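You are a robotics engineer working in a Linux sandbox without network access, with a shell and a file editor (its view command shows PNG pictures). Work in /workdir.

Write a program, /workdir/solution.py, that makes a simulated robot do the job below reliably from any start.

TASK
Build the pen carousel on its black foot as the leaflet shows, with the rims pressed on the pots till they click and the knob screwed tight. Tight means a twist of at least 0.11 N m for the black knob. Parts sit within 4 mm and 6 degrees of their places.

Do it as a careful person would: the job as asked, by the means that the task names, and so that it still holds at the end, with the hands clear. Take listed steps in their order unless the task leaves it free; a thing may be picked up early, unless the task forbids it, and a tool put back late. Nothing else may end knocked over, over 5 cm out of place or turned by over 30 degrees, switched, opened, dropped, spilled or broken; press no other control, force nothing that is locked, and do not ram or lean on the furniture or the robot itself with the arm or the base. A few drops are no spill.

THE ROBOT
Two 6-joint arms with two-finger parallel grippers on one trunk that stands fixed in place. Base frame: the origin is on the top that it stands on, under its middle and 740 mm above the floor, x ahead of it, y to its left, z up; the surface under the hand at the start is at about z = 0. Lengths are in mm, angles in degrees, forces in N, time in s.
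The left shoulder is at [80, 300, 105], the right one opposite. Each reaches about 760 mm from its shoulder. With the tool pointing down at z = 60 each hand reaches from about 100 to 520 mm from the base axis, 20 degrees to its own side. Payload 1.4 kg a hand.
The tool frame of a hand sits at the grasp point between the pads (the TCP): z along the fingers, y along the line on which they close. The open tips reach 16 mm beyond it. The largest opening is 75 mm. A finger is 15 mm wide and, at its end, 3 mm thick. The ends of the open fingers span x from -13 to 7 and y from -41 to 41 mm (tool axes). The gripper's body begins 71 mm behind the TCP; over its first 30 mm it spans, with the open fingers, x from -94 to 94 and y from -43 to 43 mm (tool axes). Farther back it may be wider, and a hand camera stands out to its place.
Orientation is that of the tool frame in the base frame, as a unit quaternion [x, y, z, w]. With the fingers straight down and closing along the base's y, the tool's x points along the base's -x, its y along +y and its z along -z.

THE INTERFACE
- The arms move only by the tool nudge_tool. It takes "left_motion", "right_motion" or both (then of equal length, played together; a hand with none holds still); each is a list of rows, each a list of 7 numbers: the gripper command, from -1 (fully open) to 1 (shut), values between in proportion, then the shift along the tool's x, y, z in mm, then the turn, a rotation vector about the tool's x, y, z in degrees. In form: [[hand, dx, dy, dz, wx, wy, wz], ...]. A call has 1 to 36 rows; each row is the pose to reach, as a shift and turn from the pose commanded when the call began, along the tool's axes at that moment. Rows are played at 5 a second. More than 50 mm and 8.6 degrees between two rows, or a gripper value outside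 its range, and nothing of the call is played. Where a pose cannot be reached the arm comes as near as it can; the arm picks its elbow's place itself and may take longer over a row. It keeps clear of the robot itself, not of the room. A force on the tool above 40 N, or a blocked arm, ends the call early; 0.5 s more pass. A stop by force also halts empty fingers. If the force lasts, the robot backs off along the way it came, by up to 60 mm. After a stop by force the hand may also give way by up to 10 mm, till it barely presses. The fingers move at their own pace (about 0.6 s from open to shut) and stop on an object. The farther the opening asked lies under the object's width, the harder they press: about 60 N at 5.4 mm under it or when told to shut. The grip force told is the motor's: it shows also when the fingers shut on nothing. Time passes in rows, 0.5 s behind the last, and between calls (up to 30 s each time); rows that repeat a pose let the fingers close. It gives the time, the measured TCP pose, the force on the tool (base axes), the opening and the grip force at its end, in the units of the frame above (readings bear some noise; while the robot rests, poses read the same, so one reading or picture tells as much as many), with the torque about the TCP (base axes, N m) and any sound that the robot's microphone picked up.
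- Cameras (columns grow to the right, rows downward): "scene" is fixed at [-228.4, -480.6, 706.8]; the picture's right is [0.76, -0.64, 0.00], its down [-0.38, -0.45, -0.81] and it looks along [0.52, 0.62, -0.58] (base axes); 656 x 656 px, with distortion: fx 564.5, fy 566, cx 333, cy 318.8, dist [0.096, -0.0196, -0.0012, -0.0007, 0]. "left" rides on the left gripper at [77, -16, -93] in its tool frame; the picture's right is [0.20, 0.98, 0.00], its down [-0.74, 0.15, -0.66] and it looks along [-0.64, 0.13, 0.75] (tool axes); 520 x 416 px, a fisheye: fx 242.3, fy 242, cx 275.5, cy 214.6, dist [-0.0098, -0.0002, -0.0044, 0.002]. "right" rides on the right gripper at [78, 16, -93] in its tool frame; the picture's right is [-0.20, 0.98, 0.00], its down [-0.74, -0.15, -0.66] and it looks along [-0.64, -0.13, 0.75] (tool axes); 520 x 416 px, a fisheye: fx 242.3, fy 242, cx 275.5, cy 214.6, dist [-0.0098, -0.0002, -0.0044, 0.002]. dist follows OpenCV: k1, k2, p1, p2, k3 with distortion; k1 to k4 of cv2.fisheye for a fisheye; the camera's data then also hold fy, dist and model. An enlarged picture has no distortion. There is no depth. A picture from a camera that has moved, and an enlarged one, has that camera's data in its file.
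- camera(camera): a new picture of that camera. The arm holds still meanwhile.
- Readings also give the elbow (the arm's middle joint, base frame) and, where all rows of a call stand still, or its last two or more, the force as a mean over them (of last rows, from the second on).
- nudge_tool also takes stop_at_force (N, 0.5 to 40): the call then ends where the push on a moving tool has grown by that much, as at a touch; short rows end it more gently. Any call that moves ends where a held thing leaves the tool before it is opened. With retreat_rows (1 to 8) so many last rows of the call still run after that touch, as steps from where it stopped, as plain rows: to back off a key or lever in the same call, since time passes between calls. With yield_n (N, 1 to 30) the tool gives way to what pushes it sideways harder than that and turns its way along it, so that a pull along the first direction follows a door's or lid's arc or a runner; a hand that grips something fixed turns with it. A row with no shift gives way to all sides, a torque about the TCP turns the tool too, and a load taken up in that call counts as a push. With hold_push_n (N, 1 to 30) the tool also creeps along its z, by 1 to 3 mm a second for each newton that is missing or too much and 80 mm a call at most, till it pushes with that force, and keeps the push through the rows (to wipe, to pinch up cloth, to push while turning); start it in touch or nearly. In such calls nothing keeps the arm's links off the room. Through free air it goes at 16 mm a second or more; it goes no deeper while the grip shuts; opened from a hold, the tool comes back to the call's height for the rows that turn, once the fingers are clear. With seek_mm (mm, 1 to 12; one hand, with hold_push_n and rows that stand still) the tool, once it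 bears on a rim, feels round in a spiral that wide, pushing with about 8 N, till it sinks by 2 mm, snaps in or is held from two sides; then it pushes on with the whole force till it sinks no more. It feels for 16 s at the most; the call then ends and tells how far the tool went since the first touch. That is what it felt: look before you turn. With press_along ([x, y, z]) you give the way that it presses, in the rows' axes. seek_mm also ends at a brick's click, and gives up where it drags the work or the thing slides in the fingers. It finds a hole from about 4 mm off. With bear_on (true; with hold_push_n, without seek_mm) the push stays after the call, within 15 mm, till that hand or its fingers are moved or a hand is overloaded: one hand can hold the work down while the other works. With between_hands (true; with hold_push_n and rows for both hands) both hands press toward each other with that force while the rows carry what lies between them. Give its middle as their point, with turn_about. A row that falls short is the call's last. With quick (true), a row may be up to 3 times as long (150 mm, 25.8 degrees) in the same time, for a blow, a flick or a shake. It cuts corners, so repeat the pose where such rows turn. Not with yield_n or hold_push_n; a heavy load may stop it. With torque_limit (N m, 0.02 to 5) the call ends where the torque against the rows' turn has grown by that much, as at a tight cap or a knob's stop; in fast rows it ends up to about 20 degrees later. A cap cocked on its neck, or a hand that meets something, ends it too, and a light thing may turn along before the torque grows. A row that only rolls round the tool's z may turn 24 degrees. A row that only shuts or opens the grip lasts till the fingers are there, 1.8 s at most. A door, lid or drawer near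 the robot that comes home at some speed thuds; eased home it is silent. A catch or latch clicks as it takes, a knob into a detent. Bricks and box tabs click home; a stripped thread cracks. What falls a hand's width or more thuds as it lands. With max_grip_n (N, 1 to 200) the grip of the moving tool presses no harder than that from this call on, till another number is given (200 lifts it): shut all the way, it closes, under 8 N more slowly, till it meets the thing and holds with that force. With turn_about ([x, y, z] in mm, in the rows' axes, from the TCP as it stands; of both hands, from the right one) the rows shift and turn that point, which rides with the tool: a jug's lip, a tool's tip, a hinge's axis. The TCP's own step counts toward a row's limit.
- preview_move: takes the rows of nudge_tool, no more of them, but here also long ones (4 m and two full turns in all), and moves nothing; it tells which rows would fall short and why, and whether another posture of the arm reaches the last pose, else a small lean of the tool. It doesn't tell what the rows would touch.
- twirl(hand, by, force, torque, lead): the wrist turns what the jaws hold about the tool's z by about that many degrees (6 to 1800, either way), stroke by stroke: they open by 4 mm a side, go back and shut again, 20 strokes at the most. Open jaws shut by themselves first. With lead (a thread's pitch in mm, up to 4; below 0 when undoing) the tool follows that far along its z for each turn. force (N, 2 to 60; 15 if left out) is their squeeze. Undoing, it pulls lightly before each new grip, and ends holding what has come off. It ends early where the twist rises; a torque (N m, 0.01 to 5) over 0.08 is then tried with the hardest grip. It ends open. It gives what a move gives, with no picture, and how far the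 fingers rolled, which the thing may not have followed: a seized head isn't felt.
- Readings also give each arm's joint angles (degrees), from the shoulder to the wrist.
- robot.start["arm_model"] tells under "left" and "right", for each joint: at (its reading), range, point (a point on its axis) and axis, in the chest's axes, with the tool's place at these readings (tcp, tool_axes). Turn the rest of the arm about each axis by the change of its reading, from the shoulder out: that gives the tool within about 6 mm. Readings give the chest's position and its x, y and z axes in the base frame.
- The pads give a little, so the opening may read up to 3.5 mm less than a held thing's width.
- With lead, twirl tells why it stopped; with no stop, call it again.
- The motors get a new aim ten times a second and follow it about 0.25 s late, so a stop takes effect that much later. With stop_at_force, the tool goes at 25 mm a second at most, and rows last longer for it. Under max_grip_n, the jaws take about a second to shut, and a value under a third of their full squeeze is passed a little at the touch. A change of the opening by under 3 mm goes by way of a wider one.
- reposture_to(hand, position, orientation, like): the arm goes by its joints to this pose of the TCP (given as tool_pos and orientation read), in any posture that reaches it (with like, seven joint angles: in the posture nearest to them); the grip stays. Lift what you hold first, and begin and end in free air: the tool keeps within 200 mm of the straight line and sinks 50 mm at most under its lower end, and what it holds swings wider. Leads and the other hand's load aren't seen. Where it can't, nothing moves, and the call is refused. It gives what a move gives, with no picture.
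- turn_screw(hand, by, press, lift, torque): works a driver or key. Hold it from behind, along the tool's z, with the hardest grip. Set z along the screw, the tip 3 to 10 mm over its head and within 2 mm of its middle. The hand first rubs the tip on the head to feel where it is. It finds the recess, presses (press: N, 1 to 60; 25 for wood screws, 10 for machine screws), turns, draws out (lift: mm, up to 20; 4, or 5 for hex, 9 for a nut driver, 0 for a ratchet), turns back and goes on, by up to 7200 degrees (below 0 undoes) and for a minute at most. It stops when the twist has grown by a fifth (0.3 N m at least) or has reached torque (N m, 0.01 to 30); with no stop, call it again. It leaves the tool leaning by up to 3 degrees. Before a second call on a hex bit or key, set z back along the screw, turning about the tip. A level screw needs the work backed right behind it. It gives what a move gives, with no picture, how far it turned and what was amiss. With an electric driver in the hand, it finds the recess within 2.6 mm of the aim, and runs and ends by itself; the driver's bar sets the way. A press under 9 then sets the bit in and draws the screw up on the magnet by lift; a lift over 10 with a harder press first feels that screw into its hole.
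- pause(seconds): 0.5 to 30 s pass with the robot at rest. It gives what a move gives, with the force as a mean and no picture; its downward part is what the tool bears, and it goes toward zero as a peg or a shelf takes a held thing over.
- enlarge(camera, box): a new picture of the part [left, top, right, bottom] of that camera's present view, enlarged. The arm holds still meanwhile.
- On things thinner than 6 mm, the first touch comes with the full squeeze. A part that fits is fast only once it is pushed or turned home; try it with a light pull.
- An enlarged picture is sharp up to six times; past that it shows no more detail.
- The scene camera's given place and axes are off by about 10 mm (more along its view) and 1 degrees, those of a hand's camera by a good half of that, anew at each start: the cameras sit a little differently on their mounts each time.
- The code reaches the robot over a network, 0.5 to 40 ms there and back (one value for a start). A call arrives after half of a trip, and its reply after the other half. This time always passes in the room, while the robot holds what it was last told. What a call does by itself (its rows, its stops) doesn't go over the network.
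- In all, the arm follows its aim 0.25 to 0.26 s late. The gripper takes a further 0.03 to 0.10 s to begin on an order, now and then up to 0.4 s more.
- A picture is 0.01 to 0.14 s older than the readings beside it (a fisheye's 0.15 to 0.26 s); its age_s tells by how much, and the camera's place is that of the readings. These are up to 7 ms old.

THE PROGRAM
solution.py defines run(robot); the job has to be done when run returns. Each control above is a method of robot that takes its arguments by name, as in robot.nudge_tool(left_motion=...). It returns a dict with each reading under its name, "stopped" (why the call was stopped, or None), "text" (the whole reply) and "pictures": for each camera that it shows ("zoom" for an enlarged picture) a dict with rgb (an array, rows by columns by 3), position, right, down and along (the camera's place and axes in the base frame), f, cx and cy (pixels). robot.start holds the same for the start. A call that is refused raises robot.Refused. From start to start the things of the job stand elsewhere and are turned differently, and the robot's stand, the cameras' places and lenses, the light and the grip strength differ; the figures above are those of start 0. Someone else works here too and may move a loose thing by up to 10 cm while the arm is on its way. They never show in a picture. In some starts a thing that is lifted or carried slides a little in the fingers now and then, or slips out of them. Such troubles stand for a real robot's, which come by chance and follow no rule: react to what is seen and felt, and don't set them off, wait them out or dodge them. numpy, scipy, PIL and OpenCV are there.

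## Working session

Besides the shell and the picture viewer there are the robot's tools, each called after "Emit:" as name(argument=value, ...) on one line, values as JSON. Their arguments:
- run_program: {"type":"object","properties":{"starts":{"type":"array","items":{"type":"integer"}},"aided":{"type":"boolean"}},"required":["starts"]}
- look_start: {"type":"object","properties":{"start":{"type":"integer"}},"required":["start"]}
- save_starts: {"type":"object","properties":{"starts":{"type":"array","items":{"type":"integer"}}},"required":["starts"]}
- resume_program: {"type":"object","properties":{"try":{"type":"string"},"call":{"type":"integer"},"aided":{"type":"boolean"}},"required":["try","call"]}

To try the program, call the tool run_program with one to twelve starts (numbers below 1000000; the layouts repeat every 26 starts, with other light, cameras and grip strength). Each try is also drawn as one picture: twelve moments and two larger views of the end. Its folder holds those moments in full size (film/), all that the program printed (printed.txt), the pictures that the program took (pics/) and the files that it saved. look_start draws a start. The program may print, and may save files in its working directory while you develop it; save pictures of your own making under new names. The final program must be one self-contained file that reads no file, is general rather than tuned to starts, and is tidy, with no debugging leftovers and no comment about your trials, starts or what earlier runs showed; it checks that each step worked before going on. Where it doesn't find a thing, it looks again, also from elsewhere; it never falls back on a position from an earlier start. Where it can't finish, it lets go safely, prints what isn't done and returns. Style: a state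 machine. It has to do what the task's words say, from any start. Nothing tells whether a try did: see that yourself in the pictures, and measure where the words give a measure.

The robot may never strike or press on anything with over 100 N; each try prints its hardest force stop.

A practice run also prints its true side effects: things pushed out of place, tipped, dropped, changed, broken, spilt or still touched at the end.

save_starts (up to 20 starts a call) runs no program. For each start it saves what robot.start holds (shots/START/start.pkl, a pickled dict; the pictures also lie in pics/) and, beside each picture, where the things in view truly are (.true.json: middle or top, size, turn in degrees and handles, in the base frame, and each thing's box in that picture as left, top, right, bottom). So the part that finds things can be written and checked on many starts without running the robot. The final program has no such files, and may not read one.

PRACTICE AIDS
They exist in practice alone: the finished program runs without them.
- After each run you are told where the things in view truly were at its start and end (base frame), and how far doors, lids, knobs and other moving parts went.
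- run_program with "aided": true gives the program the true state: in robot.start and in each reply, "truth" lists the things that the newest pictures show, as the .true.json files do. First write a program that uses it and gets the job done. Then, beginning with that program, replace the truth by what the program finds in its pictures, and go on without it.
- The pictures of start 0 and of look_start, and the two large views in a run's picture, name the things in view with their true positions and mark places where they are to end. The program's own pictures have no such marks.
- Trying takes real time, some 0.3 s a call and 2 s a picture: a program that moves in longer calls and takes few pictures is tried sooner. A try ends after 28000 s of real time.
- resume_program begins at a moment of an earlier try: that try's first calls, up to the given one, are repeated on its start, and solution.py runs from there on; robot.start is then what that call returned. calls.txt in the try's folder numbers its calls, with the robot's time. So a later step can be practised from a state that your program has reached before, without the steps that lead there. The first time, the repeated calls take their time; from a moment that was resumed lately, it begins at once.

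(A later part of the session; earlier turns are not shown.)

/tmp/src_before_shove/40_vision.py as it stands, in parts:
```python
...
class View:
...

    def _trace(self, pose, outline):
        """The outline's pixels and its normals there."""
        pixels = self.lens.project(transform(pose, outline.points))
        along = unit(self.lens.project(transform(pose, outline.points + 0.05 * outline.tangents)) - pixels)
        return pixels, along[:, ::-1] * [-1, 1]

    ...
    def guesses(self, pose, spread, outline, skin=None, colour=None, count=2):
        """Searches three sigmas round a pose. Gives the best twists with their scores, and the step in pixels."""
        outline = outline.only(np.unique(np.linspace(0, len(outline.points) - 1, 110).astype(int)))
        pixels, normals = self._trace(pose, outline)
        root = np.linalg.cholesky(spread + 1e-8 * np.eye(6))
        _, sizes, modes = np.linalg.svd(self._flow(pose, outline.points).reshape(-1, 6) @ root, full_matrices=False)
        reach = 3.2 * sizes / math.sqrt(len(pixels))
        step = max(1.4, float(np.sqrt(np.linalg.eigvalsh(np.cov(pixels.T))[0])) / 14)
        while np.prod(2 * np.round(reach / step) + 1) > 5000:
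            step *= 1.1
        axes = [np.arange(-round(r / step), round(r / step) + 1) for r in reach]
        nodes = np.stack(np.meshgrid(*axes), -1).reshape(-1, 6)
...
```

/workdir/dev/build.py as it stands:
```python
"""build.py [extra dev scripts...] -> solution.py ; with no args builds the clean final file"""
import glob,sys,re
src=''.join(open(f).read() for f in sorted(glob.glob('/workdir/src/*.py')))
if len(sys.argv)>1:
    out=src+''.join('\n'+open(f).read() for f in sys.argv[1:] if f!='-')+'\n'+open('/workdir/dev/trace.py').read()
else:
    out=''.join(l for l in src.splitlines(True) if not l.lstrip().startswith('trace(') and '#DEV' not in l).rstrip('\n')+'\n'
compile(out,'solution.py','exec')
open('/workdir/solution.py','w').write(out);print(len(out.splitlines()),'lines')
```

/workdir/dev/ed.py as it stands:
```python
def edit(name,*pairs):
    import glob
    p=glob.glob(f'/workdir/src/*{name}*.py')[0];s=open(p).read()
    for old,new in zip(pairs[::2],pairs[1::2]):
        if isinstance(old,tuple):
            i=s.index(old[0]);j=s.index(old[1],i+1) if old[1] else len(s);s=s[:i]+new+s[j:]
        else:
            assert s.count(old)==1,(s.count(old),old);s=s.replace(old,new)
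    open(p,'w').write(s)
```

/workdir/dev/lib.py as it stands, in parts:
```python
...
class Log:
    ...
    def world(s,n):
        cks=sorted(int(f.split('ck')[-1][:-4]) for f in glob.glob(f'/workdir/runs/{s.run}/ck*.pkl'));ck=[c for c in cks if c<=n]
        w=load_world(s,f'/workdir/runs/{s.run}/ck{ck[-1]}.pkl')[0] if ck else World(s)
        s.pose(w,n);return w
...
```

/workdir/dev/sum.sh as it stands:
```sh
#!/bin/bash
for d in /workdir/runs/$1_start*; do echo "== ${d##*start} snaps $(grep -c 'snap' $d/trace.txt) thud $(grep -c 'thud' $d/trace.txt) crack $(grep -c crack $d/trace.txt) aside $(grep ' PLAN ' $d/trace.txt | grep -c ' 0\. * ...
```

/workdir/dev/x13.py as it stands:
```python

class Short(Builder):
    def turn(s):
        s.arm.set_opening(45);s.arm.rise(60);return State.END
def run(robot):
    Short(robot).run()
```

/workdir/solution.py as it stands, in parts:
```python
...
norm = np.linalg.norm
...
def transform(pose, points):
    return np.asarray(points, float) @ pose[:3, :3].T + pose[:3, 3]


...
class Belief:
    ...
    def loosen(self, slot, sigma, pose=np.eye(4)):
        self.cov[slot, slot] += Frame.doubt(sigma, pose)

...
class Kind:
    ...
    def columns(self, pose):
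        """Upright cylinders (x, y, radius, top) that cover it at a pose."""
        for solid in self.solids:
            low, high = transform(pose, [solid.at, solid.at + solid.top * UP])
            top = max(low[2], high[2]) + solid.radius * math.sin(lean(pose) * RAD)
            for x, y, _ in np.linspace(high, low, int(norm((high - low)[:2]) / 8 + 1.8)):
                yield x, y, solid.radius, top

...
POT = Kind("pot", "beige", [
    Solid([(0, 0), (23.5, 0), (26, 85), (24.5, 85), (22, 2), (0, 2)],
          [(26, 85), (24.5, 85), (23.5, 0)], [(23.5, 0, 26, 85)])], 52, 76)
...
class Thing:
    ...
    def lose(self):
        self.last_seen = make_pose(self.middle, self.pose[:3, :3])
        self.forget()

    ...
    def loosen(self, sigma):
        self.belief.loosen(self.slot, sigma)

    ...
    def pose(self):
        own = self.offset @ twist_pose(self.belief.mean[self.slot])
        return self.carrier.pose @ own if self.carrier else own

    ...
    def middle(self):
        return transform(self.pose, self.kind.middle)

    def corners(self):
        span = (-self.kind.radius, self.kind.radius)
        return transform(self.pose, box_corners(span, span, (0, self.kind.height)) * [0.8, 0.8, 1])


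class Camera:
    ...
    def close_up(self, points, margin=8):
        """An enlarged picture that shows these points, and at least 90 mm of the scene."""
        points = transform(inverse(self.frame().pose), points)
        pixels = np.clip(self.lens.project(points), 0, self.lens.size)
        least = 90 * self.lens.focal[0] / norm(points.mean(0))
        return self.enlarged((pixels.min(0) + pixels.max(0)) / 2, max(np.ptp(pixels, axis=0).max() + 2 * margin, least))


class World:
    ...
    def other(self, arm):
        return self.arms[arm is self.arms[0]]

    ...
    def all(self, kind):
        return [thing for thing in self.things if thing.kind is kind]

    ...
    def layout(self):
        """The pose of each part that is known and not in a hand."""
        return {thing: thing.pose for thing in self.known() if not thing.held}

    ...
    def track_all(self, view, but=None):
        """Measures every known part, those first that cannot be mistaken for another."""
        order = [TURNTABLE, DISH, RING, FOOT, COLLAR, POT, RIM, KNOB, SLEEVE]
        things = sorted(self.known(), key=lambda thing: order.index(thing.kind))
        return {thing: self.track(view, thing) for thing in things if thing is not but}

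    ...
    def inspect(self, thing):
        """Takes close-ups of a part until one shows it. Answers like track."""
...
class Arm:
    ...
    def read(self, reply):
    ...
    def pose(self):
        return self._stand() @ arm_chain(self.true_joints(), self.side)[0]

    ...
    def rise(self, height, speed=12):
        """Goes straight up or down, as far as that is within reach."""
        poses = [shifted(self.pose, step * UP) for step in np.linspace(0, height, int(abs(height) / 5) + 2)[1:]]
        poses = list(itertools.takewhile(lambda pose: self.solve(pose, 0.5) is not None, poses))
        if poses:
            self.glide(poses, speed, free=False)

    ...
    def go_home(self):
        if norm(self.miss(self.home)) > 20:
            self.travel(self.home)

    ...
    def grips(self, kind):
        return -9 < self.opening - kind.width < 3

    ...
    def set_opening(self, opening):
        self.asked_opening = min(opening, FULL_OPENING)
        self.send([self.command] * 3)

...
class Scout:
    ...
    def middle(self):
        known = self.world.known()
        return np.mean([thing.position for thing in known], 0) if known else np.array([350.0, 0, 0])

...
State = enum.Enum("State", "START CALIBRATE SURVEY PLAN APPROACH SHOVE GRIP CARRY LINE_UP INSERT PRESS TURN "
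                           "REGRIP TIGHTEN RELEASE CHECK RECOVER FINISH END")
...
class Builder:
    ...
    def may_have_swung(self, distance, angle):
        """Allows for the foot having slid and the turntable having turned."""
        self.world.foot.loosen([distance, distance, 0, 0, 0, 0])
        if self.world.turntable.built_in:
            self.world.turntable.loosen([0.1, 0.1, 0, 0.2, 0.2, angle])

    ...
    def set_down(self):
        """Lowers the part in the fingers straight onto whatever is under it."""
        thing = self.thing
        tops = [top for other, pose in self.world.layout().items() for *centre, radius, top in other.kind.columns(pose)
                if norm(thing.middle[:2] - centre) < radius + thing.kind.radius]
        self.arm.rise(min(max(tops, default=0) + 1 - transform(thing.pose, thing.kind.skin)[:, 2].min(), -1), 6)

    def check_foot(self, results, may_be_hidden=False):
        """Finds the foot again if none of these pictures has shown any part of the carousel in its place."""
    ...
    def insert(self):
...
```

```bash
cd /workdir; sed -i 's/self\._trace(/self._pixels(/; s/def _trace(/def _pixels(/' src/40_vision.py; python3 - <<'E'
s=open('/workdir/dev/build.py').read()
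s=s.replace("''.join(open(f).read() for f in sorted","''.join(open(f).read().rstrip('\\n')+'\\n\\n\\n' for f in sorted")
open('/workdir/dev/build.py','w').write(s)
E
cat > /tmp/e.py <<'E'
import sys; sys.path.insert(0,'/workdir/dev')
from ed import edit
edit('planner','or step.support is None:','or step.support not in layout:')
edit('builder',
('''    def set_down(self):''','''    def check_foot('''),'''    def let_go(self):
        """Opens the hand and lifts it. A part that is still in it is first lowered onto whatever is under it."""
        arm, thing = self.arm, self.thing
        self.arm, self.screwed = None, 0
        if thing.held:
            tops = [top for other, pose in self.world.layout().items() for *at, radius, top in other.kind.columns(pose)
                    if norm(thing.middle[:2] - at) < radius + thing.kind.radius]
            fall = transform(thing.pose, thing.kind.skin)[:, 2].min() - max(tops, default=0) - 1
            thing.lose()
            if arm.grips(thing.kind) and fall > 0:
                arm.rise(-fall, 6)
        arm.set_opening(max(arm.opening + 10, arm.asked_opening))
        arm.rise(max(125 - arm.pose[2, 3], 30))

''',
('''        if thing.held:
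            if arm.grips(thing.kind):
                self.set_down()''','''        for step in self.steps:
            if not step.done:'''),'''        if thing.known and not thing.held:
            self.world.failed_grasps.append(self.grasp)
        self.let_go()
        return State.PLAN

    def finish(self):
        """Tells what isn't done, takes the hands clear and has a last look at what has been built."""
        for step in self.steps:
            if not step.done:
                print(f"Not done: the {step.kind.name} isn't fitted.")
        if self.arm:
            self.let_go()
        for arm in self.world.arms:
            try:
                arm.go_home()
            except Setback:
                arm.rise(60)
        if self.world.foot.built_in:
            self.may_have_swung(3, 10)
            for pot in self.world.all(POT):
                pot.loosen([1.5, 1.5, 0.5, 1, 1, 0])
            self.world.track_all(self.world.scene.close_up(self.world.foot.corners(), 40))
''',
'''            if not step.done:
                print(f"Not done: the {step.kind.name} isn't fitted.")
            elif self.world.inspect(step.thing) is False:''','''            if step.done and self.world.inspect(step.thing) is False:''')
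E
python3 /tmp/e.py; python3 dev/build.py; awk 'length>120{print NR": "$0}' solution.py; tail -50 solution.py; python3 dev/build.py dev/x13.py
```

```text
2706 lines
        return State.PLAN

    def recover(self):
        """Tries again with what is in the fingers; after two tries it is put back, to be gripped anew."""
        arm, thing = self.arm, self.thing
        if arm is None:
            return State.PLAN if self.surveyed else State.SURVEY
        over_seat = thing.known and norm(self.off_seat()[:2]) < 25
        if over_seat and thing.kind is KNOB and self.screwed and not thing.built_in and not self.gives_up():
            return State.REGRIP
        if thing.held and arm.grips(thing.kind) and self.retries < 5 and not self.screwed:
            self.retries += 1
            if over_seat:
                arm.rise(max(self.step.depth + HOVER - self.off_seat()[2], 5))
                self.may_have_pushed()
            if self.retries > 2 or self.gives_up():
                self.world.failed_grasps.append(self.grasp)
                self.step, self.grasp.place_azimuth = Step(thing.kind, None, self.origin, 0), self.grasp.pick_azimuth
                self.grasp.new_tilt = self.grasp.new_tilt and self.grasp.tilt
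            return State.CARRY
        if thing.known and not thing.held:
            self.world.failed_grasps.append(self.grasp)
        self.let_go()
        return State.PLAN

    def finish(self):
        """Tells what isn't done, takes the hands clear and has a last look at what has been built."""
        for step in self.steps:
            if not step.done:
                print(f"Not done: the {step.kind.name} isn't fitted.")
        if self.arm:
            self.let_go()
        for arm in self.world.arms:
            try:
                arm.go_home()
            except Setback:
                arm.rise(60)
        if self.world.foot.built_in:
            self.may_have_swung(3, 10)
            for pot in self.world.all(POT):
                pot.loosen([1.5, 1.5, 0.5, 1, 1, 0])
            self.world.track_all(self.world.scene.close_up(self.world.foot.corners(), 40))
        for step in self.steps:
            if step.done and self.world.inspect(step.thing) is False:
                print(f"Not sure: the {step.kind.name} isn't seen in its place any more.")
        return State.END


def run(robot):
    Builder(robot).run()
2824 lines
```

Emit:
run_program(starts=[147,148,149,150,151,152,153,154,155,156,157,158])

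```text
start 147: the program ran to its end; ended at 661 s after 430 calls; force stops 0; side effects: none; picture: runs/049_start147/film.png
truly, at the start (base frame, mm): blue bearing ring middle [430.0, 74.0, 6.0], turned 105.0 degrees; wooden turntable middle [301.0, 315.0, 19.0], turned -89.0 degrees; long silver sleeve middle [198.0, 137.0, 31.0], turned -45.0 degrees; red clip dish middle [443.0, 216.0, 8.0], turned 18.0 degrees; brass collar middle [145.0, 148.0, 13.0], turned 171.0 degrees; small pen pot middle [473.0, -183.0, 43.0], turned 118.0 degrees; small pen pot middle [405.0, 138.0, 43.0], turned -95.0 degrees; small pen pot middle [254.0, -22.0, 43.0], turned 76.0 degrees; black knob middle [402.0, -1.0, 13.0], turned 43.0 degrees; black pot rim middle [200.0, -142.0, 6.0], turned -42.0 degrees; black pot rim middle [356.0, -73.0, 6.0], turned 105.0 degrees; black pot rim middle [464.0, -89.0, 6.0], turned -24.0 degrees; yellow foam core middle [365.0, -290.0, 7.0], turned -90.0 degrees; white sole plate middle [445.0, -290.0, 9.0], turned -90.0 degrees; grey felt pad middle [380.0, -182.0, 7.0], turned -90.0 degrees; eraser shell middle [285.0, -290.0, 10.0], turned -90.0 degrees
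truly, at the end (base frame, mm): wooden turntable middle [300.0, 120.0, 47.0], turned -89.0 degrees; long silver sleeve middle [300.0, 120.0, 97.0], turned 32.0 degrees; red clip dish middle [300.0, 120.0, 136.0], turned 63.0 degrees; brass collar middle [300.0, 120.0, 145.0], turned 157.0 degrees; small pen pot middle [356.0, 121.0, 77.0], turned -151.0 degrees; small pen pot middle [273.0, 72.0, 77.0], turned -125.0 degrees; small pen pot middle [271.0, 168.0, 77.0], turned 105.0 degrees; black knob middle [300.0, 120.0, 178.0], turned 12.0 degrees; black pot rim middle [356.0, 121.0, 117.0], turned -103.0 degrees; black pot rim middle [271.0, 168.0, 117.0], turned 105.0 degrees; black pot rim middle [273.0, 72.0, 117.0], turned 36.0 degrees; carousel foot middle [300.0, 120.0, 84.0], turned -90.0 degrees; round magnet middle [210.0, -220.0, 6.0], turned 90.0 degrees; round magnet middle [210.0, -275.0, 6.0], turned 90.0 degrees; eraser shell middle [285.0, -290.0, 10.0], turned -90.0 degrees; round magnet middle [210.0, -330.0, 6.0], turned 90.0 degrees
real 1318 cpu 147 calls 430 t 660.6

start 148: the program ran to its end; ended at 661 s after 445 calls; force stops 0; side effects: none; picture: runs/049_start148/film.png
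truly, at the start (base frame, mm): blue bearing ring middle [187.0, 231.0, 6.0], turned 45.0 degrees; wooden turntable middle [323.0, 289.0, 19.0], turned -94.0 degrees; long silver sleeve middle [410.0, 131.0, 31.0], turned 109.0 degrees; red clip dish middle [469.0, 233.0, 8.0], turned 179.0 degrees; brass collar middle [452.0, 291.0, 13.0], turned -14.0 degrees; small pen pot middle [183.0, 108.0, 43.0], turned -123.0 degrees; small pen pot middle [346.0, -45.0, 43.0], turned 149.0 degrees; small pen pot middle [456.0, 15.0, 43.0], turned 167.0 degrees; black knob middle [108.0, 137.0, 13.0], turned 72.0 degrees; black pot rim middle [224.0, -98.0, 6.0], turned -93.0 degrees; black pot rim middle [175.0, 3.0, 6.0], turned -162.0 degrees; black pot rim middle [447.0, -103.0, 6.0], turned -164.0 degrees; yellow foam core middle [365.0, -290.0, 7.0], turned -90.0 degrees; white sole plate middle [445.0, -290.0, 9.0], turned -90.0 degrees; grey felt pad middle [380.0, -182.0, 7.0], turned -90.0 degrees; eraser shell middle [285.0, -290.0, 10.0], turned -90.0 degrees
truly, at the end (base frame, mm): wooden turntable middle [300.0, 120.0, 47.0], turned -95.0 degrees; long silver sleeve middle [300.0, 120.0, 97.0], turned 138.0 degrees; red clip dish middle [300.0, 120.0, 136.0], turned -166.0 degrees; brass collar middle [300.0, 120.0, 145.0], turned -45.0 degrees; small pen pot middle [276.0, 171.0, 77.0], turned -38.0 degrees; small pen pot middle [268.0, 75.0, 77.0], turned 164.0 degrees; small pen pot middle [355.0, 116.0, 77.0], turned -134.0 degrees; black knob middle [300.0, 120.0, 178.0], turned 27.0 degrees; black pot rim middle [268.0, 75.0, 117.0], turned -79.0 degrees; black pot rim middle [276.0, 171.0, 117.0], turned -132.0 degrees; black pot rim middle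 [355.0, 116.0, 117.0], turned -135.0 degrees; carousel foot middle [300.0, 120.0, 84.0], turned -90.0 degrees; leaflet middle [617.0, 202.0, 133.0], turned -91.0 degrees; grey felt pad middle [300.0, -182.0, 7.0], turned -90.0 degrees; grey felt pad middle [380.0, -182.0, 7.0], turned -90.0 degrees; round magnet middle [210.0, -220.0, 6.0], turned 90.0 degrees
real 1293 cpu 145 calls 445 t 661.3

start 149: the program ran to its end; ended at 615 s after 416 calls; force stops 0; side effects: none; picture: runs/049_start149/film.png
truly, at the start (base frame, mm): blue bearing ring middle [461.0, 237.0, 6.0], turned -23.0 degrees; wooden turntable middle [286.0, 292.0, 19.0], turned -92.0 degrees; long silver sleeve middle [436.0, 186.0, 31.0], turned -164.0 degrees; red clip dish middle [369.0, -114.0, 8.0], turned -4.0 degrees; brass collar middle [430.0, 146.0, 13.0], turned 82.0 degrees; small pen pot middle [190.0, 65.0, 43.0], turned 86.0 degrees; small pen pot middle [132.0, 149.0, 43.0], turned 70.0 degrees; small pen pot middle [456.0, -8.0, 43.0], turned 9.0 degrees; black knob middle [116.0, 46.0, 13.0], turned -111.0 degrees; black pot rim middle [145.0, -78.0, 6.0], turned 150.0 degrees; black pot rim middle [428.0, 82.0, 6.0], turned -14.0 degrees; black pot rim middle [464.0, -110.0, 6.0], turned -113.0 degrees; yellow foam core middle [365.0, -290.0, 7.0], turned -90.0 degrees; white sole plate middle [445.0, -290.0, 9.0], turned -90.0 degrees; grey felt pad middle [380.0, -182.0, 7.0], turned -90.0 degrees; eraser shell middle [285.0, -290.0, 10.0], turned -90.0 degrees
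truly, at the end (base frame, mm): wooden turntable middle [300.0, 120.0, 47.0], turned -92.0 degrees; long silver sleeve middle [300.0, 120.0, 97.0], turned 165.0 degrees; red clip dish middle [300.0, 120.0, 136.0], turned -4.0 degrees; brass collar middle [300.0, 120.0, 145.0], turned 128.0 degrees; small pen pot middle [273.0, 169.0, 77.0], turned 102.0 degrees; small pen pot middle [271.0, 72.0, 77.0], turned 55.0 degrees; small pen pot middle [355.0, 119.0, 77.0], turned 84.0 degrees; black knob middle [300.0, 120.0, 178.0], turned -66.0 degrees; black pot rim middle [271.0, 72.0, 117.0], turned 120.0 degrees; black pot rim middle [273.0, 169.0, 117.0], turned -74.0 degrees; black pot rim middle [355.0, 119.0, 117.0], turned -98.0 degrees; carousel foot middle [300.0, 120.0, 84.0], turned -90.0 degrees; round magnet middle [210.0, -220.0, 6.0], turned 90.0 degrees; round magnet middle [210.0, -275.0, 6.0], turned 90.0 degrees; eraser shell middle [285.0, -290.0, 10.0], turned -90.0 degrees; round magnet middle [210.0, -330.0, 6.0], turned 90.0 degrees
real 1273 cpu 136 calls 416 t 614.5

start 150: the program ran to its end; ended at 687 s after 481 calls; force stops 0; side effects: none; picture: runs/049_start150/film.png
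truly, at the start (base frame, mm): blue bearing ring middle [431.0, 180.0, 6.0], turned -141.0 degrees; wooden turntable middle [648.0, 406.0, 19.0], turned -129.0 degrees; long silver sleeve middle [411.0, 324.0, 31.0], turned -42.0 degrees; red clip dish middle [538.0, 175.0, 8.0], turned 163.0 degrees; brass collar middle [391.0, 254.0, 13.0], turned -131.0 degrees; small pen pot middle [485.0, 502.0, 43.0], turned 63.0 degrees; small pen pot middle [285.0, 352.0, 43.0], turned -3.0 degrees; small pen pot middle [484.0, 112.0, 43.0], turned 125.0 degrees; black knob middle [359.0, 191.0, 13.0], turned 138.0 degrees; black pot rim middle [282.0, 214.0, 6.0], turned -62.0 degrees; black pot rim middle [403.0, 409.0, 6.0], turned -43.0 degrees; black pot rim middle [421.0, -18.0, 6.0], turned -176.0 degrees; carousel foot middle [509.0, 297.0, 84.0], turned -135.0 degrees; leaflet middle [343.0, -336.0, 133.0], turned -135.0 degrees; white sole plate middle [322.0, -95.0, 9.0], turned -135.0 degrees; grey felt pad middle [296.0, 83.0, 7.0], turned -135.0 degrees
truly, at the end (base frame, mm): wooden turntable middle [509.0, 297.0, 47.0], turned -131.0 degrees; long silver sleeve middle [509.0, 297.0, 97.0], turned -27.0 degrees; red clip dish middle [509.0, 297.0, 136.0], turned 104.0 degrees; brass collar middle [509.0, 297.0, 145.0], turned -146.0 degrees; small pen pot middle [457.0, 279.0, 77.0], turned 20.0 degrees; small pen pot middle [551.0, 262.0, 77.0], turned -47.0 degrees; small pen pot middle [519.0, 353.0, 77.0], turned 92.0 degrees; black knob middle [509.0, 297.0, 178.0], turned 152.0 degrees; black pot rim middle [457.0, 279.0, 117.0], turned -47.0 degrees; black pot rim middle [519.0, 353.0, 117.0], turned -13.0 degrees; black pot rim middle [551.0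, 262.0, 117.0], turned -161.0 degrees; leaflet middle [343.0, -336.0, 133.0], turned -135.0 degrees; carousel foot middle [509.0, 297.0, 84.0], turned -135.0 degrees; white sole plate middle [322.0, -95.0, 9.0], turned -135.0 degrees; yellow foam core middle [265.0, -39.0, 7.0], turned -135.0 degrees; leaflet middle [749.0, 86.0, 133.0], turned -135.0 degrees
real 1322 cpu 140 calls 481 t 687.5

start 151: the program ran to its end; ended at 663 s after 522 calls; force stops 0; side effects: none; picture: runs/049_start151/film.png
truly, at the start (base frame, mm): blue bearing ring middle [441.0, 410.0, 6.0], turned 137.0 degrees; wooden turntable middle [568.0, 514.0, 19.0], turned 144.0 degrees; long silver sleeve middle [692.0, 248.0, 31.0], turned 100.0 degrees; red clip dish middle [717.0, 342.0, 8.0], turned -55.0 degrees; brass collar middle [407.0, 219.0, 13.0], turned 132.0 degrees; small pen pot middle [386.0, 365.0, 43.0], turned 119.0 degrees; small pen pot middle [405.0, 87.0, 43.0], turned -136.0 degrees; small pen pot middle [435.0, 11.0, 43.0], turned -34.0 degrees; black knob middle [344.0, 198.0, 13.0], turned 148.0 degrees; black pot rim middle [261.0, 453.0, 6.0], turned -90.0 degrees; black pot rim middle [234.0, 196.0, 6.0], turned -75.0 degrees; black pot rim middle [515.0, 134.0, 6.0], turned -152.0 degrees; leaflet middle [343.0, -336.0, 133.0], turned -135.0 degrees; carousel foot middle [509.0, 297.0, 84.0], turned -135.0 degrees; white sole plate middle [322.0, -95.0, 9.0], turned -135.0 degrees; grey felt pad middle [296.0, 83.0, 7.0], turned -135.0 degrees
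truly, at the end (base frame, mm): wooden turntable middle [509.0, 297.0, 47.0], turned 144.0 degrees; long silver sleeve middle [509.0, 297.0, 97.0], turned 9.0 degrees; red clip dish middle [509.0, 297.0, 136.0], turned -40.0 degrees; brass collar middle [509.0, 297.0, 145.0], turned 107.0 degrees; small pen pot middle [487.0, 347.0, 77.0], turned 72.0 degrees; small pen pot middle [476.0, 251.0, 77.0], turned -90.0 degrees; small pen pot middle [565.0, 290.0, 77.0], turned 10.0 degrees; black knob middle [509.0, 297.0, 178.0], turned 165.0 degrees; black pot rim middle [565.0, 290.0, 117.0], turned -120.0 degrees; black pot rim middle [476.0, 251.0, 117.0], turned 16.0 degrees; black pot rim middle [487.0, 347.0, 117.0], turned -168.0 degrees; leaflet middle [343.0, -336.0, 133.0], turned -135.0 degrees; carousel foot middle [509.0, 297.0, 84.0], turned -135.0 degrees; white sole plate middle [322.0, -95.0, 9.0], turned -135.0 degrees; yellow foam core middle [265.0, -39.0, 7.0], turned -135.0 degrees; leaflet middle [728.0, 66.0, 133.0], turned -136.0 degrees
real 1367 cpu 138 calls 522 t 663.2

start 152: the program ran to its end; ended at 891 s after 528 calls; force stops 0; side effects: none; picture: runs/049_start152/film.png
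truly, at the start (base frame, mm): blue bearing ring middle [446.0, 293.0, 6.0], turned 104.0 degrees; wooden turntable middle [222.0, 438.0, 19.0], turned 3.0 degrees; long silver sleeve middle [211.0, 154.0, 31.0], turned -94.0 degrees; red clip dish middle [459.0, 85.0, 8.0], turned 72.0 degrees; brass collar middle [443.0, 352.0, 13.0], turned 11.0 degrees; small pen pot middle [288.0, 80.0, 43.0], turned 57.0 degrees; small pen pot middle [70.0, 136.0, 43.0], turned 165.0 degrees; small pen pot middle [507.0, -55.0, 43.0], turned -84.0 degrees; black knob middle [138.0, 255.0, 13.0], turned 41.0 degrees; black pot rim middle [177.0, -13.0, 6.0], turned 127.0 degrees; black pot rim middle [391.0, -1.0, 6.0], turned 94.0 degrees; black pot rim middle [373.0, 96.0, 6.0], turned 91.0 degrees; carousel foot middle [300.0, 220.0, 84.0], turned -90.0 degrees; yellow foam core middle [365.0, -190.0, 7.0], turned -90.0 degrees; white sole plate middle [445.0, -190.0, 9.0], turned -90.0 degrees; eraser shell middle [285.0, -190.0, 10.0], turned -90.0 degrees
truly, at the end (base frame, mm): wooden turntable middle [300.0, 220.0, 47.0], turned -115.0 degrees; long silver sleeve middle [300.0, 220.0, 97.0], turned -113.0 degrees; red clip dish middle [300.0, 220.0, 136.0], turned 72.0 degrees; brass collar middle [300.0, 220.0, 145.0], turned -170.0 degrees; small pen pot middle [350.0, 197.0, 77.0], turned 72.0 degrees; small pen pot middle [296.0, 275.0, 77.0], turned -16.0 degrees; small pen pot middle [255.0, 188.0, 77.0], turned -52.0 degrees; black knob middle [300.0, 220.0, 178.0], turned 26.0 degrees; black pot rim middle [255.0, 188.0, 117.0], turned -148.0 degrees; black pot rim middle [296.0, 275.0, 117.0], turned 79.0 degrees; black pot rim middle [350.0, 197.0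, 117.0], turned 93.0 degrees; carousel foot middle [300.0, 220.0, 84.0], turned -90.0 degrees; round magnet middle [210.0, -230.0, 6.0], turned 90.0 degrees; round magnet middle [210.0, -175.0, 6.0], turned 90.0 degrees; eraser shell middle [285.0, -190.0, 10.0], turned -90.0 degrees; round magnet middle [210.0, -120.0, 6.0], turned 90.0 degrees
real 1717 cpu 288 calls 528 t 891.4

start 153: the program ran to its end; ended at 681 s after 466 calls; force stops 0; side effects: none; picture: runs/049_start153/film.png
truly, at the start (base frame, mm): blue bearing ring middle [339.0, 299.0, 6.0], turned 47.0 degrees; wooden turntable middle [615.0, 478.0, 19.0], turned -135.0 degrees; long silver sleeve middle [728.0, 430.0, 31.0], turned -44.0 degrees; red clip dish middle [600.0, 231.0, 8.0], turned 120.0 degrees; brass collar middle [407.0, -9.0, 13.0], turned -32.0 degrees; small pen pot middle [280.0, 385.0, 43.0], turned -46.0 degrees; small pen pot middle [361.0, 444.0, 43.0], turned 31.0 degrees; small pen pot middle [463.0, 172.0, 43.0], turned -130.0 degrees; black knob middle [545.0, 163.0, 13.0], turned -3.0 degrees; black pot rim middle [384.0, 234.0, 6.0], turned 120.0 degrees; black pot rim middle [372.0, 121.0, 6.0], turned 54.0 degrees; black pot rim middle [458.0, 66.0, 6.0], turned 35.0 degrees; leaflet middle [343.0, -337.0, 133.0], turned -135.0 degrees; white sole plate middle [322.0, -95.0, 9.0], turned -135.0 degrees; yellow foam core middle [265.0, -39.0, 7.0], turned -135.0 degrees; grey felt pad middle [352.0, 27.0, 7.0], turned -135.0 degrees
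truly, at the end (base frame, mm): wooden turntable middle [509.0, 297.0, 47.0], turned -141.0 degrees; long silver sleeve middle [509.0, 297.0, 97.0], turned -29.0 degrees; red clip dish middle [509.0, 297.0, 136.0], turned -150.0 degrees; brass collar middle [509.0, 297.0, 145.0], turned 13.0 degrees; small pen pot middle [543.0, 254.0, 77.0], turned -91.0 degrees; small pen pot middle [454.0, 287.0, 77.0], turned 15.0 degrees; small pen pot middle [530.0, 348.0, 77.0], turned -176.0 degrees; black knob middle [509.0, 297.0, 178.0], turned -4.0 degrees; black pot rim middle [530.0, 348.0, 117.0], turned 135.0 degrees; black pot rim middle [454.0, 287.0, 117.0], turned 81.0 degrees; black pot rim middle [543.0, 254.0, 117.0], turned 50.0 degrees; leaflet middle [343.0, -337.0, 133.0], turned -135.0 degrees; carousel foot middle [509.0, 297.0, 84.0], turned -135.0 degrees; white sole plate middle [322.0, -95.0, 9.0], turned -135.0 degrees; yellow foam core middle [265.0, -39.0, 7.0], turned -135.0 degrees; leaflet middle [738.0, 96.0, 133.0], turned -136.0 degrees
real 1340 cpu 157 calls 466 t 681.4

start 154: the program ran to its end; ended at 634 s after 447 calls; force stops 0; side effects: none; picture: runs/049_start154/film.png
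truly, at the start (base frame, mm): blue bearing ring middle [453.0, 318.0, 6.0], turned -18.0 degrees; wooden turntable middle [310.0, 320.0, 19.0], turned -90.0 degrees; long silver sleeve middle [103.0, 169.0, 31.0], turned 37.0 degrees; red clip dish middle [194.0, 161.0, 8.0], turned -168.0 degrees; brass collar middle [406.0, 39.0, 13.0], turned 46.0 degrees; small pen pot middle [460.0, 149.0, 43.0], turned -57.0 degrees; small pen pot middle [132.0, 66.0, 43.0], turned 108.0 degrees; small pen pot middle [540.0, -123.0, 43.0], turned -61.0 degrees; black knob middle [205.0, 13.0, 13.0], turned -155.0 degrees; black pot rim middle [248.0, -57.0, 6.0], turned 92.0 degrees; black pot rim middle [325.0, -72.0, 6.0], turned -89.0 degrees; black pot rim middle [412.0, -74.0, 6.0], turned -106.0 degrees; yellow foam core middle [365.0, -290.0, 7.0], turned -90.0 degrees; white sole plate middle [445.0, -290.0, 9.0], turned -90.0 degrees; grey felt pad middle [380.0, -182.0, 7.0], turned -90.0 degrees; eraser shell middle [285.0, -290.0, 10.0], turned -90.0 degrees
truly, at the end (base frame, mm): wooden turntable middle [300.0, 120.0, 47.0], turned -89.0 degrees; long silver sleeve middle [300.0, 120.0, 97.0], turned -7.0 degrees; red clip dish middle [300.0, 120.0, 136.0], turned -167.0 degrees; brass collar middle [300.0, 120.0, 145.0], turned 62.0 degrees; small pen pot middle [272.0, 168.0, 77.0], turned -72.0 degrees; small pen pot middle [273.0, 72.0, 77.0], turned 97.0 degrees; small pen pot middle [355.0, 121.0, 77.0], turned 29.0 degrees; black knob middle [300.0, 120.0, 178.0], turned -139.0 degrees; black pot rim middle [272.0, 168.0, 117.0], turned 93.0 degrees; black pot rim middle [273.0, 72.0, 117.0], turned -119.0 degrees; black pot rim middle [355.0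, 121.0, 117.0], turned -91.0 degrees; carousel foot middle [300.0, 120.0, 84.0], turned -90.0 degrees; round magnet middle [210.0, -220.0, 6.0], turned 90.0 degrees; round magnet middle [210.0, -275.0, 6.0], turned 90.0 degrees; eraser shell middle [285.0, -290.0, 10.0], turned -90.0 degrees; round magnet middle [210.0, -330.0, 6.0], turned 90.0 degrees
real 1265 cpu 136 calls 447 t 634.5

start 155: the program ran to its end; ended at 705 s after 507 calls; force stops 0; side effects: none; picture: runs/049_start155/film.png
truly, at the start (base frame, mm): blue bearing ring middle [292.0, 340.0, 6.0], turned 148.0 degrees; wooden turntable middle [581.0, 500.0, 19.0], turned -107.0 degrees; long silver sleeve middle [670.0, 285.0, 31.0], turned -8.0 degrees; red clip dish middle [553.0, 186.0, 8.0], turned 53.0 degrees; brass collar middle [441.0, 392.0, 13.0], turned -47.0 degrees; small pen pot middle [382.0, 146.0, 43.0], turned -43.0 degrees; small pen pot middle [447.0, 203.0, 43.0], turned 40.0 degrees; small pen pot middle [485.0, 106.0, 43.0], turned 153.0 degrees; black knob middle [391.0, 447.0, 13.0], turned 16.0 degrees; black pot rim middle [332.0, 222.0, 6.0], turned 34.0 degrees; black pot rim middle [226.0, 266.0, 6.0], turned 54.0 degrees; black pot rim middle [454.0, -55.0, 6.0], turned 137.0 degrees; leaflet middle [344.0, -336.0, 133.0], turned -135.0 degrees; carousel foot middle [509.0, 297.0, 84.0], turned -135.0 degrees; white sole plate middle [322.0, -95.0, 9.0], turned -135.0 degrees; grey felt pad middle [296.0, 83.0, 7.0], turned -135.0 degrees
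truly, at the end (base frame, mm): wooden turntable middle [509.0, 297.0, 47.0], turned -109.0 degrees; long silver sleeve middle [509.0, 297.0, 97.0], turned -8.0 degrees; red clip dish middle [510.0, 297.0, 136.0], turned 113.0 degrees; brass collar middle [510.0, 297.0, 145.0], turned -18.0 degrees; small pen pot middle [562.0, 279.0, 77.0], turned -12.0 degrees; small pen pot middle [500.0, 353.0, 77.0], turned 6.0 degrees; small pen pot middle [467.0, 260.0, 77.0], turned -164.0 degrees; black knob middle [509.0, 297.0, 178.0], turned -14.0 degrees; black pot rim middle [500.0, 353.0, 117.0], turned 3.0 degrees; black pot rim middle [467.0, 260.0, 117.0], turned 53.0 degrees; black pot rim middle [562.0, 279.0, 117.0], turned -178.0 degrees; leaflet middle [344.0, -336.0, 133.0], turned -135.0 degrees; carousel foot middle [509.0, 297.0, 84.0], turned -135.0 degrees; white sole plate middle [322.0, -95.0, 9.0], turned -135.0 degrees; yellow foam core middle [265.0, -39.0, 7.0], turned -135.0 degrees; leaflet middle [772.0, 107.0, 133.0], turned -135.0 degrees
real 1459 cpu 146 calls 507 t 704.6

start 156: the program ran to its end; ended at 630 s after 426 calls; force stops 0; side effects: none; picture: runs/049_start156/film.png
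truly, at the start (base frame, mm): blue bearing ring middle [442.0, 318.0, 6.0], turned -170.0 degrees; wooden turntable middle [310.0, 420.0, 19.0], turned -90.0 degrees; long silver sleeve middle [439.0, 423.0, 31.0], turned -17.0 degrees; red clip dish middle [123.0, 133.0, 8.0], turned 106.0 degrees; brass collar middle [462.0, 267.0, 13.0], turned -63.0 degrees; small pen pot middle [235.0, -54.0, 43.0], turned -7.0 degrees; small pen pot middle [314.0, 85.0, 43.0], turned -82.0 degrees; small pen pot middle [416.0, 164.0, 43.0], turned -150.0 degrees; black knob middle [184.0, 291.0, 13.0], turned -152.0 degrees; black pot rim middle [143.0, 21.0, 6.0], turned -146.0 degrees; black pot rim middle [351.0, -3.0, 6.0], turned 98.0 degrees; black pot rim middle [455.0, 6.0, 6.0], turned 81.0 degrees; yellow foam core middle [365.0, -190.0, 7.0], turned -90.0 degrees; carousel foot middle [300.0, 220.0, 84.0], turned -90.0 degrees; white sole plate middle [445.0, -190.0, 9.0], turned -90.0 degrees; eraser shell middle [285.0, -190.0, 10.0], turned -90.0 degrees
truly, at the end (base frame, mm): wooden turntable middle [300.0, 220.0, 47.0], turned -92.0 degrees; long silver sleeve middle [300.0, 220.0, 97.0], turned -84.0 degrees; red clip dish middle [300.0, 220.0, 136.0], turned 120.0 degrees; brass collar middle [300.0, 220.0, 145.0], turned -33.0 degrees; small pen pot middle [354.0, 218.0, 77.0], turned 52.0 degrees; small pen pot middle [270.0, 174.0, 77.0], turned -68.0 degrees; small pen pot middle [273.0, 269.0, 77.0], turned 179.0 degrees; black knob middle [300.0, 220.0, 178.0], turned 148.0 degrees; black pot rim middle [270.0, 174.0, 117.0], turned -148.0 degrees; black pot rim middle [273.0, 269.0, 117.0], turned 97.0 degrees; black pot rim middle [354.0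, 218.0, 117.0], turned 96.0 degrees; carousel foot middle [300.0, 220.0, 84.0], turned -90.0 degrees; round magnet middle [210.0, -230.0, 6.0], turned 90.0 degrees; round magnet middle [210.0, -175.0, 6.0], turned 90.0 degrees; eraser shell middle [285.0, -190.0, 10.0], turned -90.0 degrees; round magnet middle [210.0, -120.0, 6.0], turned 90.0 degrees
real 1252 cpu 145 calls 426 t 629.6

start 157: the program ran to its end; ended at 597 s after 419 calls; force stops 0; side effects: none; picture: runs/049_start157/film.png
truly, at the start (base frame, mm): blue bearing ring middle [433.0, 175.0, 6.0], turned 102.0 degrees; wooden turntable middle [254.0, 313.0, 19.0], turned -95.0 degrees; long silver sleeve middle [453.0, 111.0, 31.0], turned -111.0 degrees; red clip dish middle [451.0, 288.0, 8.0], turned -145.0 degrees; brass collar middle [245.0, -25.0, 13.0], turned -125.0 degrees; small pen pot middle [161.0, 86.0, 43.0], turned 41.0 degrees; small pen pot middle [381.0, -1.0, 43.0], turned 79.0 degrees; small pen pot middle [470.0, 16.0, 43.0], turned 69.0 degrees; black knob middle [332.0, -98.0, 13.0], turned 86.0 degrees; black pot rim middle [131.0, -134.0, 6.0], turned 172.0 degrees; black pot rim middle [221.0, -101.0, 6.0], turned -72.0 degrees; black pot rim middle [474.0, -154.0, 6.0], turned 2.0 degrees; yellow foam core middle [365.0, -290.0, 7.0], turned -90.0 degrees; white sole plate middle [445.0, -290.0, 9.0], turned -90.0 degrees; grey felt pad middle [380.0, -182.0, 7.0], turned -90.0 degrees; eraser shell middle [285.0, -290.0, 10.0], turned -90.0 degrees
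truly, at the end (base frame, mm): wooden turntable middle [300.0, 120.0, 47.0], turned -97.0 degrees; long silver sleeve middle [300.0, 120.0, 97.0], turned -142.0 degrees; red clip dish middle [300.0, 120.0, 136.0], turned -160.0 degrees; brass collar middle [300.0, 119.0, 145.0], turned -81.0 degrees; small pen pot middle [278.0, 170.0, 77.0], turned 56.0 degrees; small pen pot middle [267.0, 76.0, 77.0], turned 94.0 degrees; small pen pot middle [355.0, 114.0, 77.0], turned 130.0 degrees; black knob middle [300.0, 120.0, 178.0], turned 116.0 degrees; black pot rim middle [267.0, 76.0, 117.0], turned -82.0 degrees; black pot rim middle [278.0, 170.0, 117.0], turned -41.0 degrees; black pot rim middle [355.0, 114.0, 117.0], turned 1.0 degrees; carousel foot middle [300.0, 120.0, 84.0], turned -90.0 degrees; round magnet middle [210.0, -275.0, 6.0], turned 90.0 degrees; round magnet middle [210.0, -220.0, 6.0], turned 90.0 degrees; eraser shell middle [285.0, -290.0, 10.0], turned -90.0 degrees; round magnet middle [210.0, -330.0, 6.0], turned 90.0 degrees
real 1189 cpu 122 calls 419 t 597.2

start 158: the program ran to its end; ended at 747 s after 502 calls; force stops 0; side effects: none; picture: runs/049_start158/film.png
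truly, at the start (base frame, mm): blue bearing ring middle [132.0, 227.0, 6.0], turned 74.0 degrees; wooden turntable middle [324.0, 304.0, 19.0], turned -98.0 degrees; long silver sleeve middle [273.0, -2.0, 31.0], turned -118.0 degrees; red clip dish middle [438.0, 137.0, 8.0], turned 91.0 degrees; brass collar middle [344.0, 12.0, 13.0], turned 11.0 degrees; small pen pot middle [455.0, -142.0, 43.0], turned 83.0 degrees; small pen pot middle [137.0, 126.0, 43.0], turned -108.0 degrees; small pen pot middle [452.0, -61.0, 43.0], turned -128.0 degrees; black knob middle [467.0, 57.0, 13.0], turned -46.0 degrees; black pot rim middle [96.0, 2.0, 6.0], turned -162.0 degrees; black pot rim middle [90.0, -117.0, 6.0], turned -5.0 degrees; black pot rim middle [240.0, -71.0, 6.0], turned -5.0 degrees; yellow foam core middle [365.0, -290.0, 7.0], turned -90.0 degrees; white sole plate middle [445.0, -290.0, 9.0], turned -90.0 degrees; grey felt pad middle [380.0, -182.0, 7.0], turned -90.0 degrees; eraser shell middle [285.0, -290.0, 10.0], turned -90.0 degrees
truly, at the end (base frame, mm): wooden turntable middle [300.0, 120.0, 47.0], turned -100.0 degrees; long silver sleeve middle [300.0, 120.0, 97.0], turned -102.0 degrees; red clip dish middle [300.0, 120.0, 136.0], turned 106.0 degrees; brass collar middle [300.0, 120.0, 145.0], turned -34.0 degrees; small pen pot middle [355.0, 109.0, 77.0], turned 174.0 degrees; small pen pot middle [281.0, 172.0, 77.0], turned -111.0 degrees; small pen pot middle [265.0, 78.0, 77.0], turned -72.0 degrees; black knob middle [300.0, 120.0, 178.0], turned -90.0 degrees; black pot rim middle [265.0, 78.0, 117.0], turned 92.0 degrees; black pot rim middle [355.0, 109.0, 117.0], turned 71.0 degrees; black pot rim middle [281.0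, 172.0, 117.0], turned 9.0 degrees; carousel foot middle [300.0, 120.0, 84.0], turned -90.0 degrees; round magnet middle [210.0, -275.0, 6.0], turned 90.0 degrees; round magnet middle [210.0, -220.0, 6.0], turned 90.0 degrees; eraser shell middle [285.0, -290.0, 10.0], turned -90.0 degrees; round magnet middle [210.0, -330.0, 6.0], turned 90.0 degrees
real 1408 cpu 163 calls 502 t 747.1
```

```bash
cd /workdir; bash dev/sum.sh 049 | cut -c1-220; grep -E "PLAN [a-z]|Setback|found|dropped" runs/049_start152/trace.txt | sed -n 14,60p | cut -c1-150
```

```text
== 147 snaps 3 thud 0 crack 0 aside 2  tw 
== 148 snaps 3 thud 0 crack 0 aside 2  tw 
== 149 snaps 3 thud 0 crack 0 aside 1  tw 
== 150 snaps 3 thud 0 crack 0 aside 2  tw 
Setback: the pot is no longer where it was
== 151 snaps 3 thud 0 crack 0 aside 2  tw 
Setback: the blue ring is no longer where it was
Setback: the rim meets something on its way down
== 152 snaps 3 thud 0 crack 0 aside 3  tw 
Setback: the fingers don't get round the knob
   !! refused reposture_to it found no way there; nothing moved
   !! refused reposture_to it found no way there; nothing moved
Setback: the blue ring has slipped out of the fingers
Setback: the collar has slipped out of the fingers
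Setback: the collar has slipped out of the fingers
== 153 snaps 3 thud 0 crack 0 aside 1  tw 
Setback: the rim isn't between the fingers
== 154 snaps 3 thud 0 crack 0 aside 1  tw 
Setback: the pot is no longer where it was
== 155 snaps 3 thud 0 crack 0 aside 3  tw 
Setback: the turntable is no longer where it was
== 156 snaps 3 thud 0 crack 0 aside 1  tw 
== 157 snaps 3 thud 0 crack 0 aside 0  tw 
== 158 snaps 3 thud 0 crack 0 aside 2  tw 
  #44 t=54 PLAN knob [142.51 253.4 ] -> [203.63  68.05   0.  ] left -12 210 60 0 None 5.1 8.3
Setback: the fingers don't get round the knob
   !! refused reposture_to it found no way there; nothing moved
  #68 t=96 PLAN blue ring [448.9  289.66] -> [303.49 217.68  15.92] left 35 180 165 68 None 0.1 2.1
   !! refused reposture_to it found no way there; nothing moved
Setback: the blue ring has slipped out of the fingers
  #89 t=142 found blue ring [400.27 291.14   6.1 ] 1 91
  #90 t=142 PLAN blue ring [403.14 291.27] -> [303.39 218.16  15.91] left 30 180 165 72 None 0.0 2.0
  #118 t=194 PLAN turntable [226.   436.29] -> [303.18 218.5   27.86] left 35 255 135 40 None 0.1 1.6
  #151 t=255 PLAN pot [290.06  78.98] -> [351.96 194.12  33.5 ] left 20 135 150 0 None 0.0 0.4
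  #176 t=298 PLAN pot [ 73.29 134.53] -> [299.52 273.74  33.28] left 15 60 240 0 None 0.1 1.0
  #206 t=357 PLAN pot [509.6  -57.29] -> [257.41 188.5   33.95] left 45 135 165 0 None 0.0 0.6
  #240 t=416 PLAN rim [376.65  93.11] -> [353.72 193.45 111.67] left 10 165 165 0 None 0.0 0.2
  #272 t=467 PLAN rim [394.22  -3.14] -> [299.99 273.68 111.17] left 15 135 120 0 None 0.0 0.7
  #301 t=523 PLAN rim [179.95 -14.15] -> [258.93 186.25 111.57] left 15 105 195 0 None 0.0 0.4
  #335 t=581 PLAN sleeve [213.84 152.33] -> [304.16 218.34  65.93] right 55 240 225 0 None 0.0 4.1
  #382 t=660 PLAN knob [141.76 254.27] -> [203.43  18.11   0.  ] right 51 300 240 0 None 3.5 6.6
  #404 t=704 PLAN dish [461.91  82.13] -> [303.79 218.92 127.95] left 25 165 165 0 None 0.0 1.5
  #437 t=752 PLAN collar [446.8 349. ] -> [303.42 218.15 131.98] left 40 165 165 0 None 0.3 1.2
Setback: the collar has slipped out of the fingers
  #452 t=772 found collar [432.48 340.75   9.2 ] 86 76
  #454 t=772 PLAN collar [421.45 334.16] -> [303.32  43.31   0.  ] left 0 210.64338502960138 135 0.0 0 inf 18.1
Setback: the collar has slipped out of the fingers
  #473 t=819 found collar [347.44  33.2   11.69] 8 79
  #474 t=819 PLAN collar [347.19  33.94] -> [303.43 218.29 131.98] left 30 135 165 0 None 0.0 0.6
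  #503 t=858 PLAN knob [202.26  16.71] -> [303.26 218.17 159.49] left 35 120 165 0 None 0.0 1.1
```

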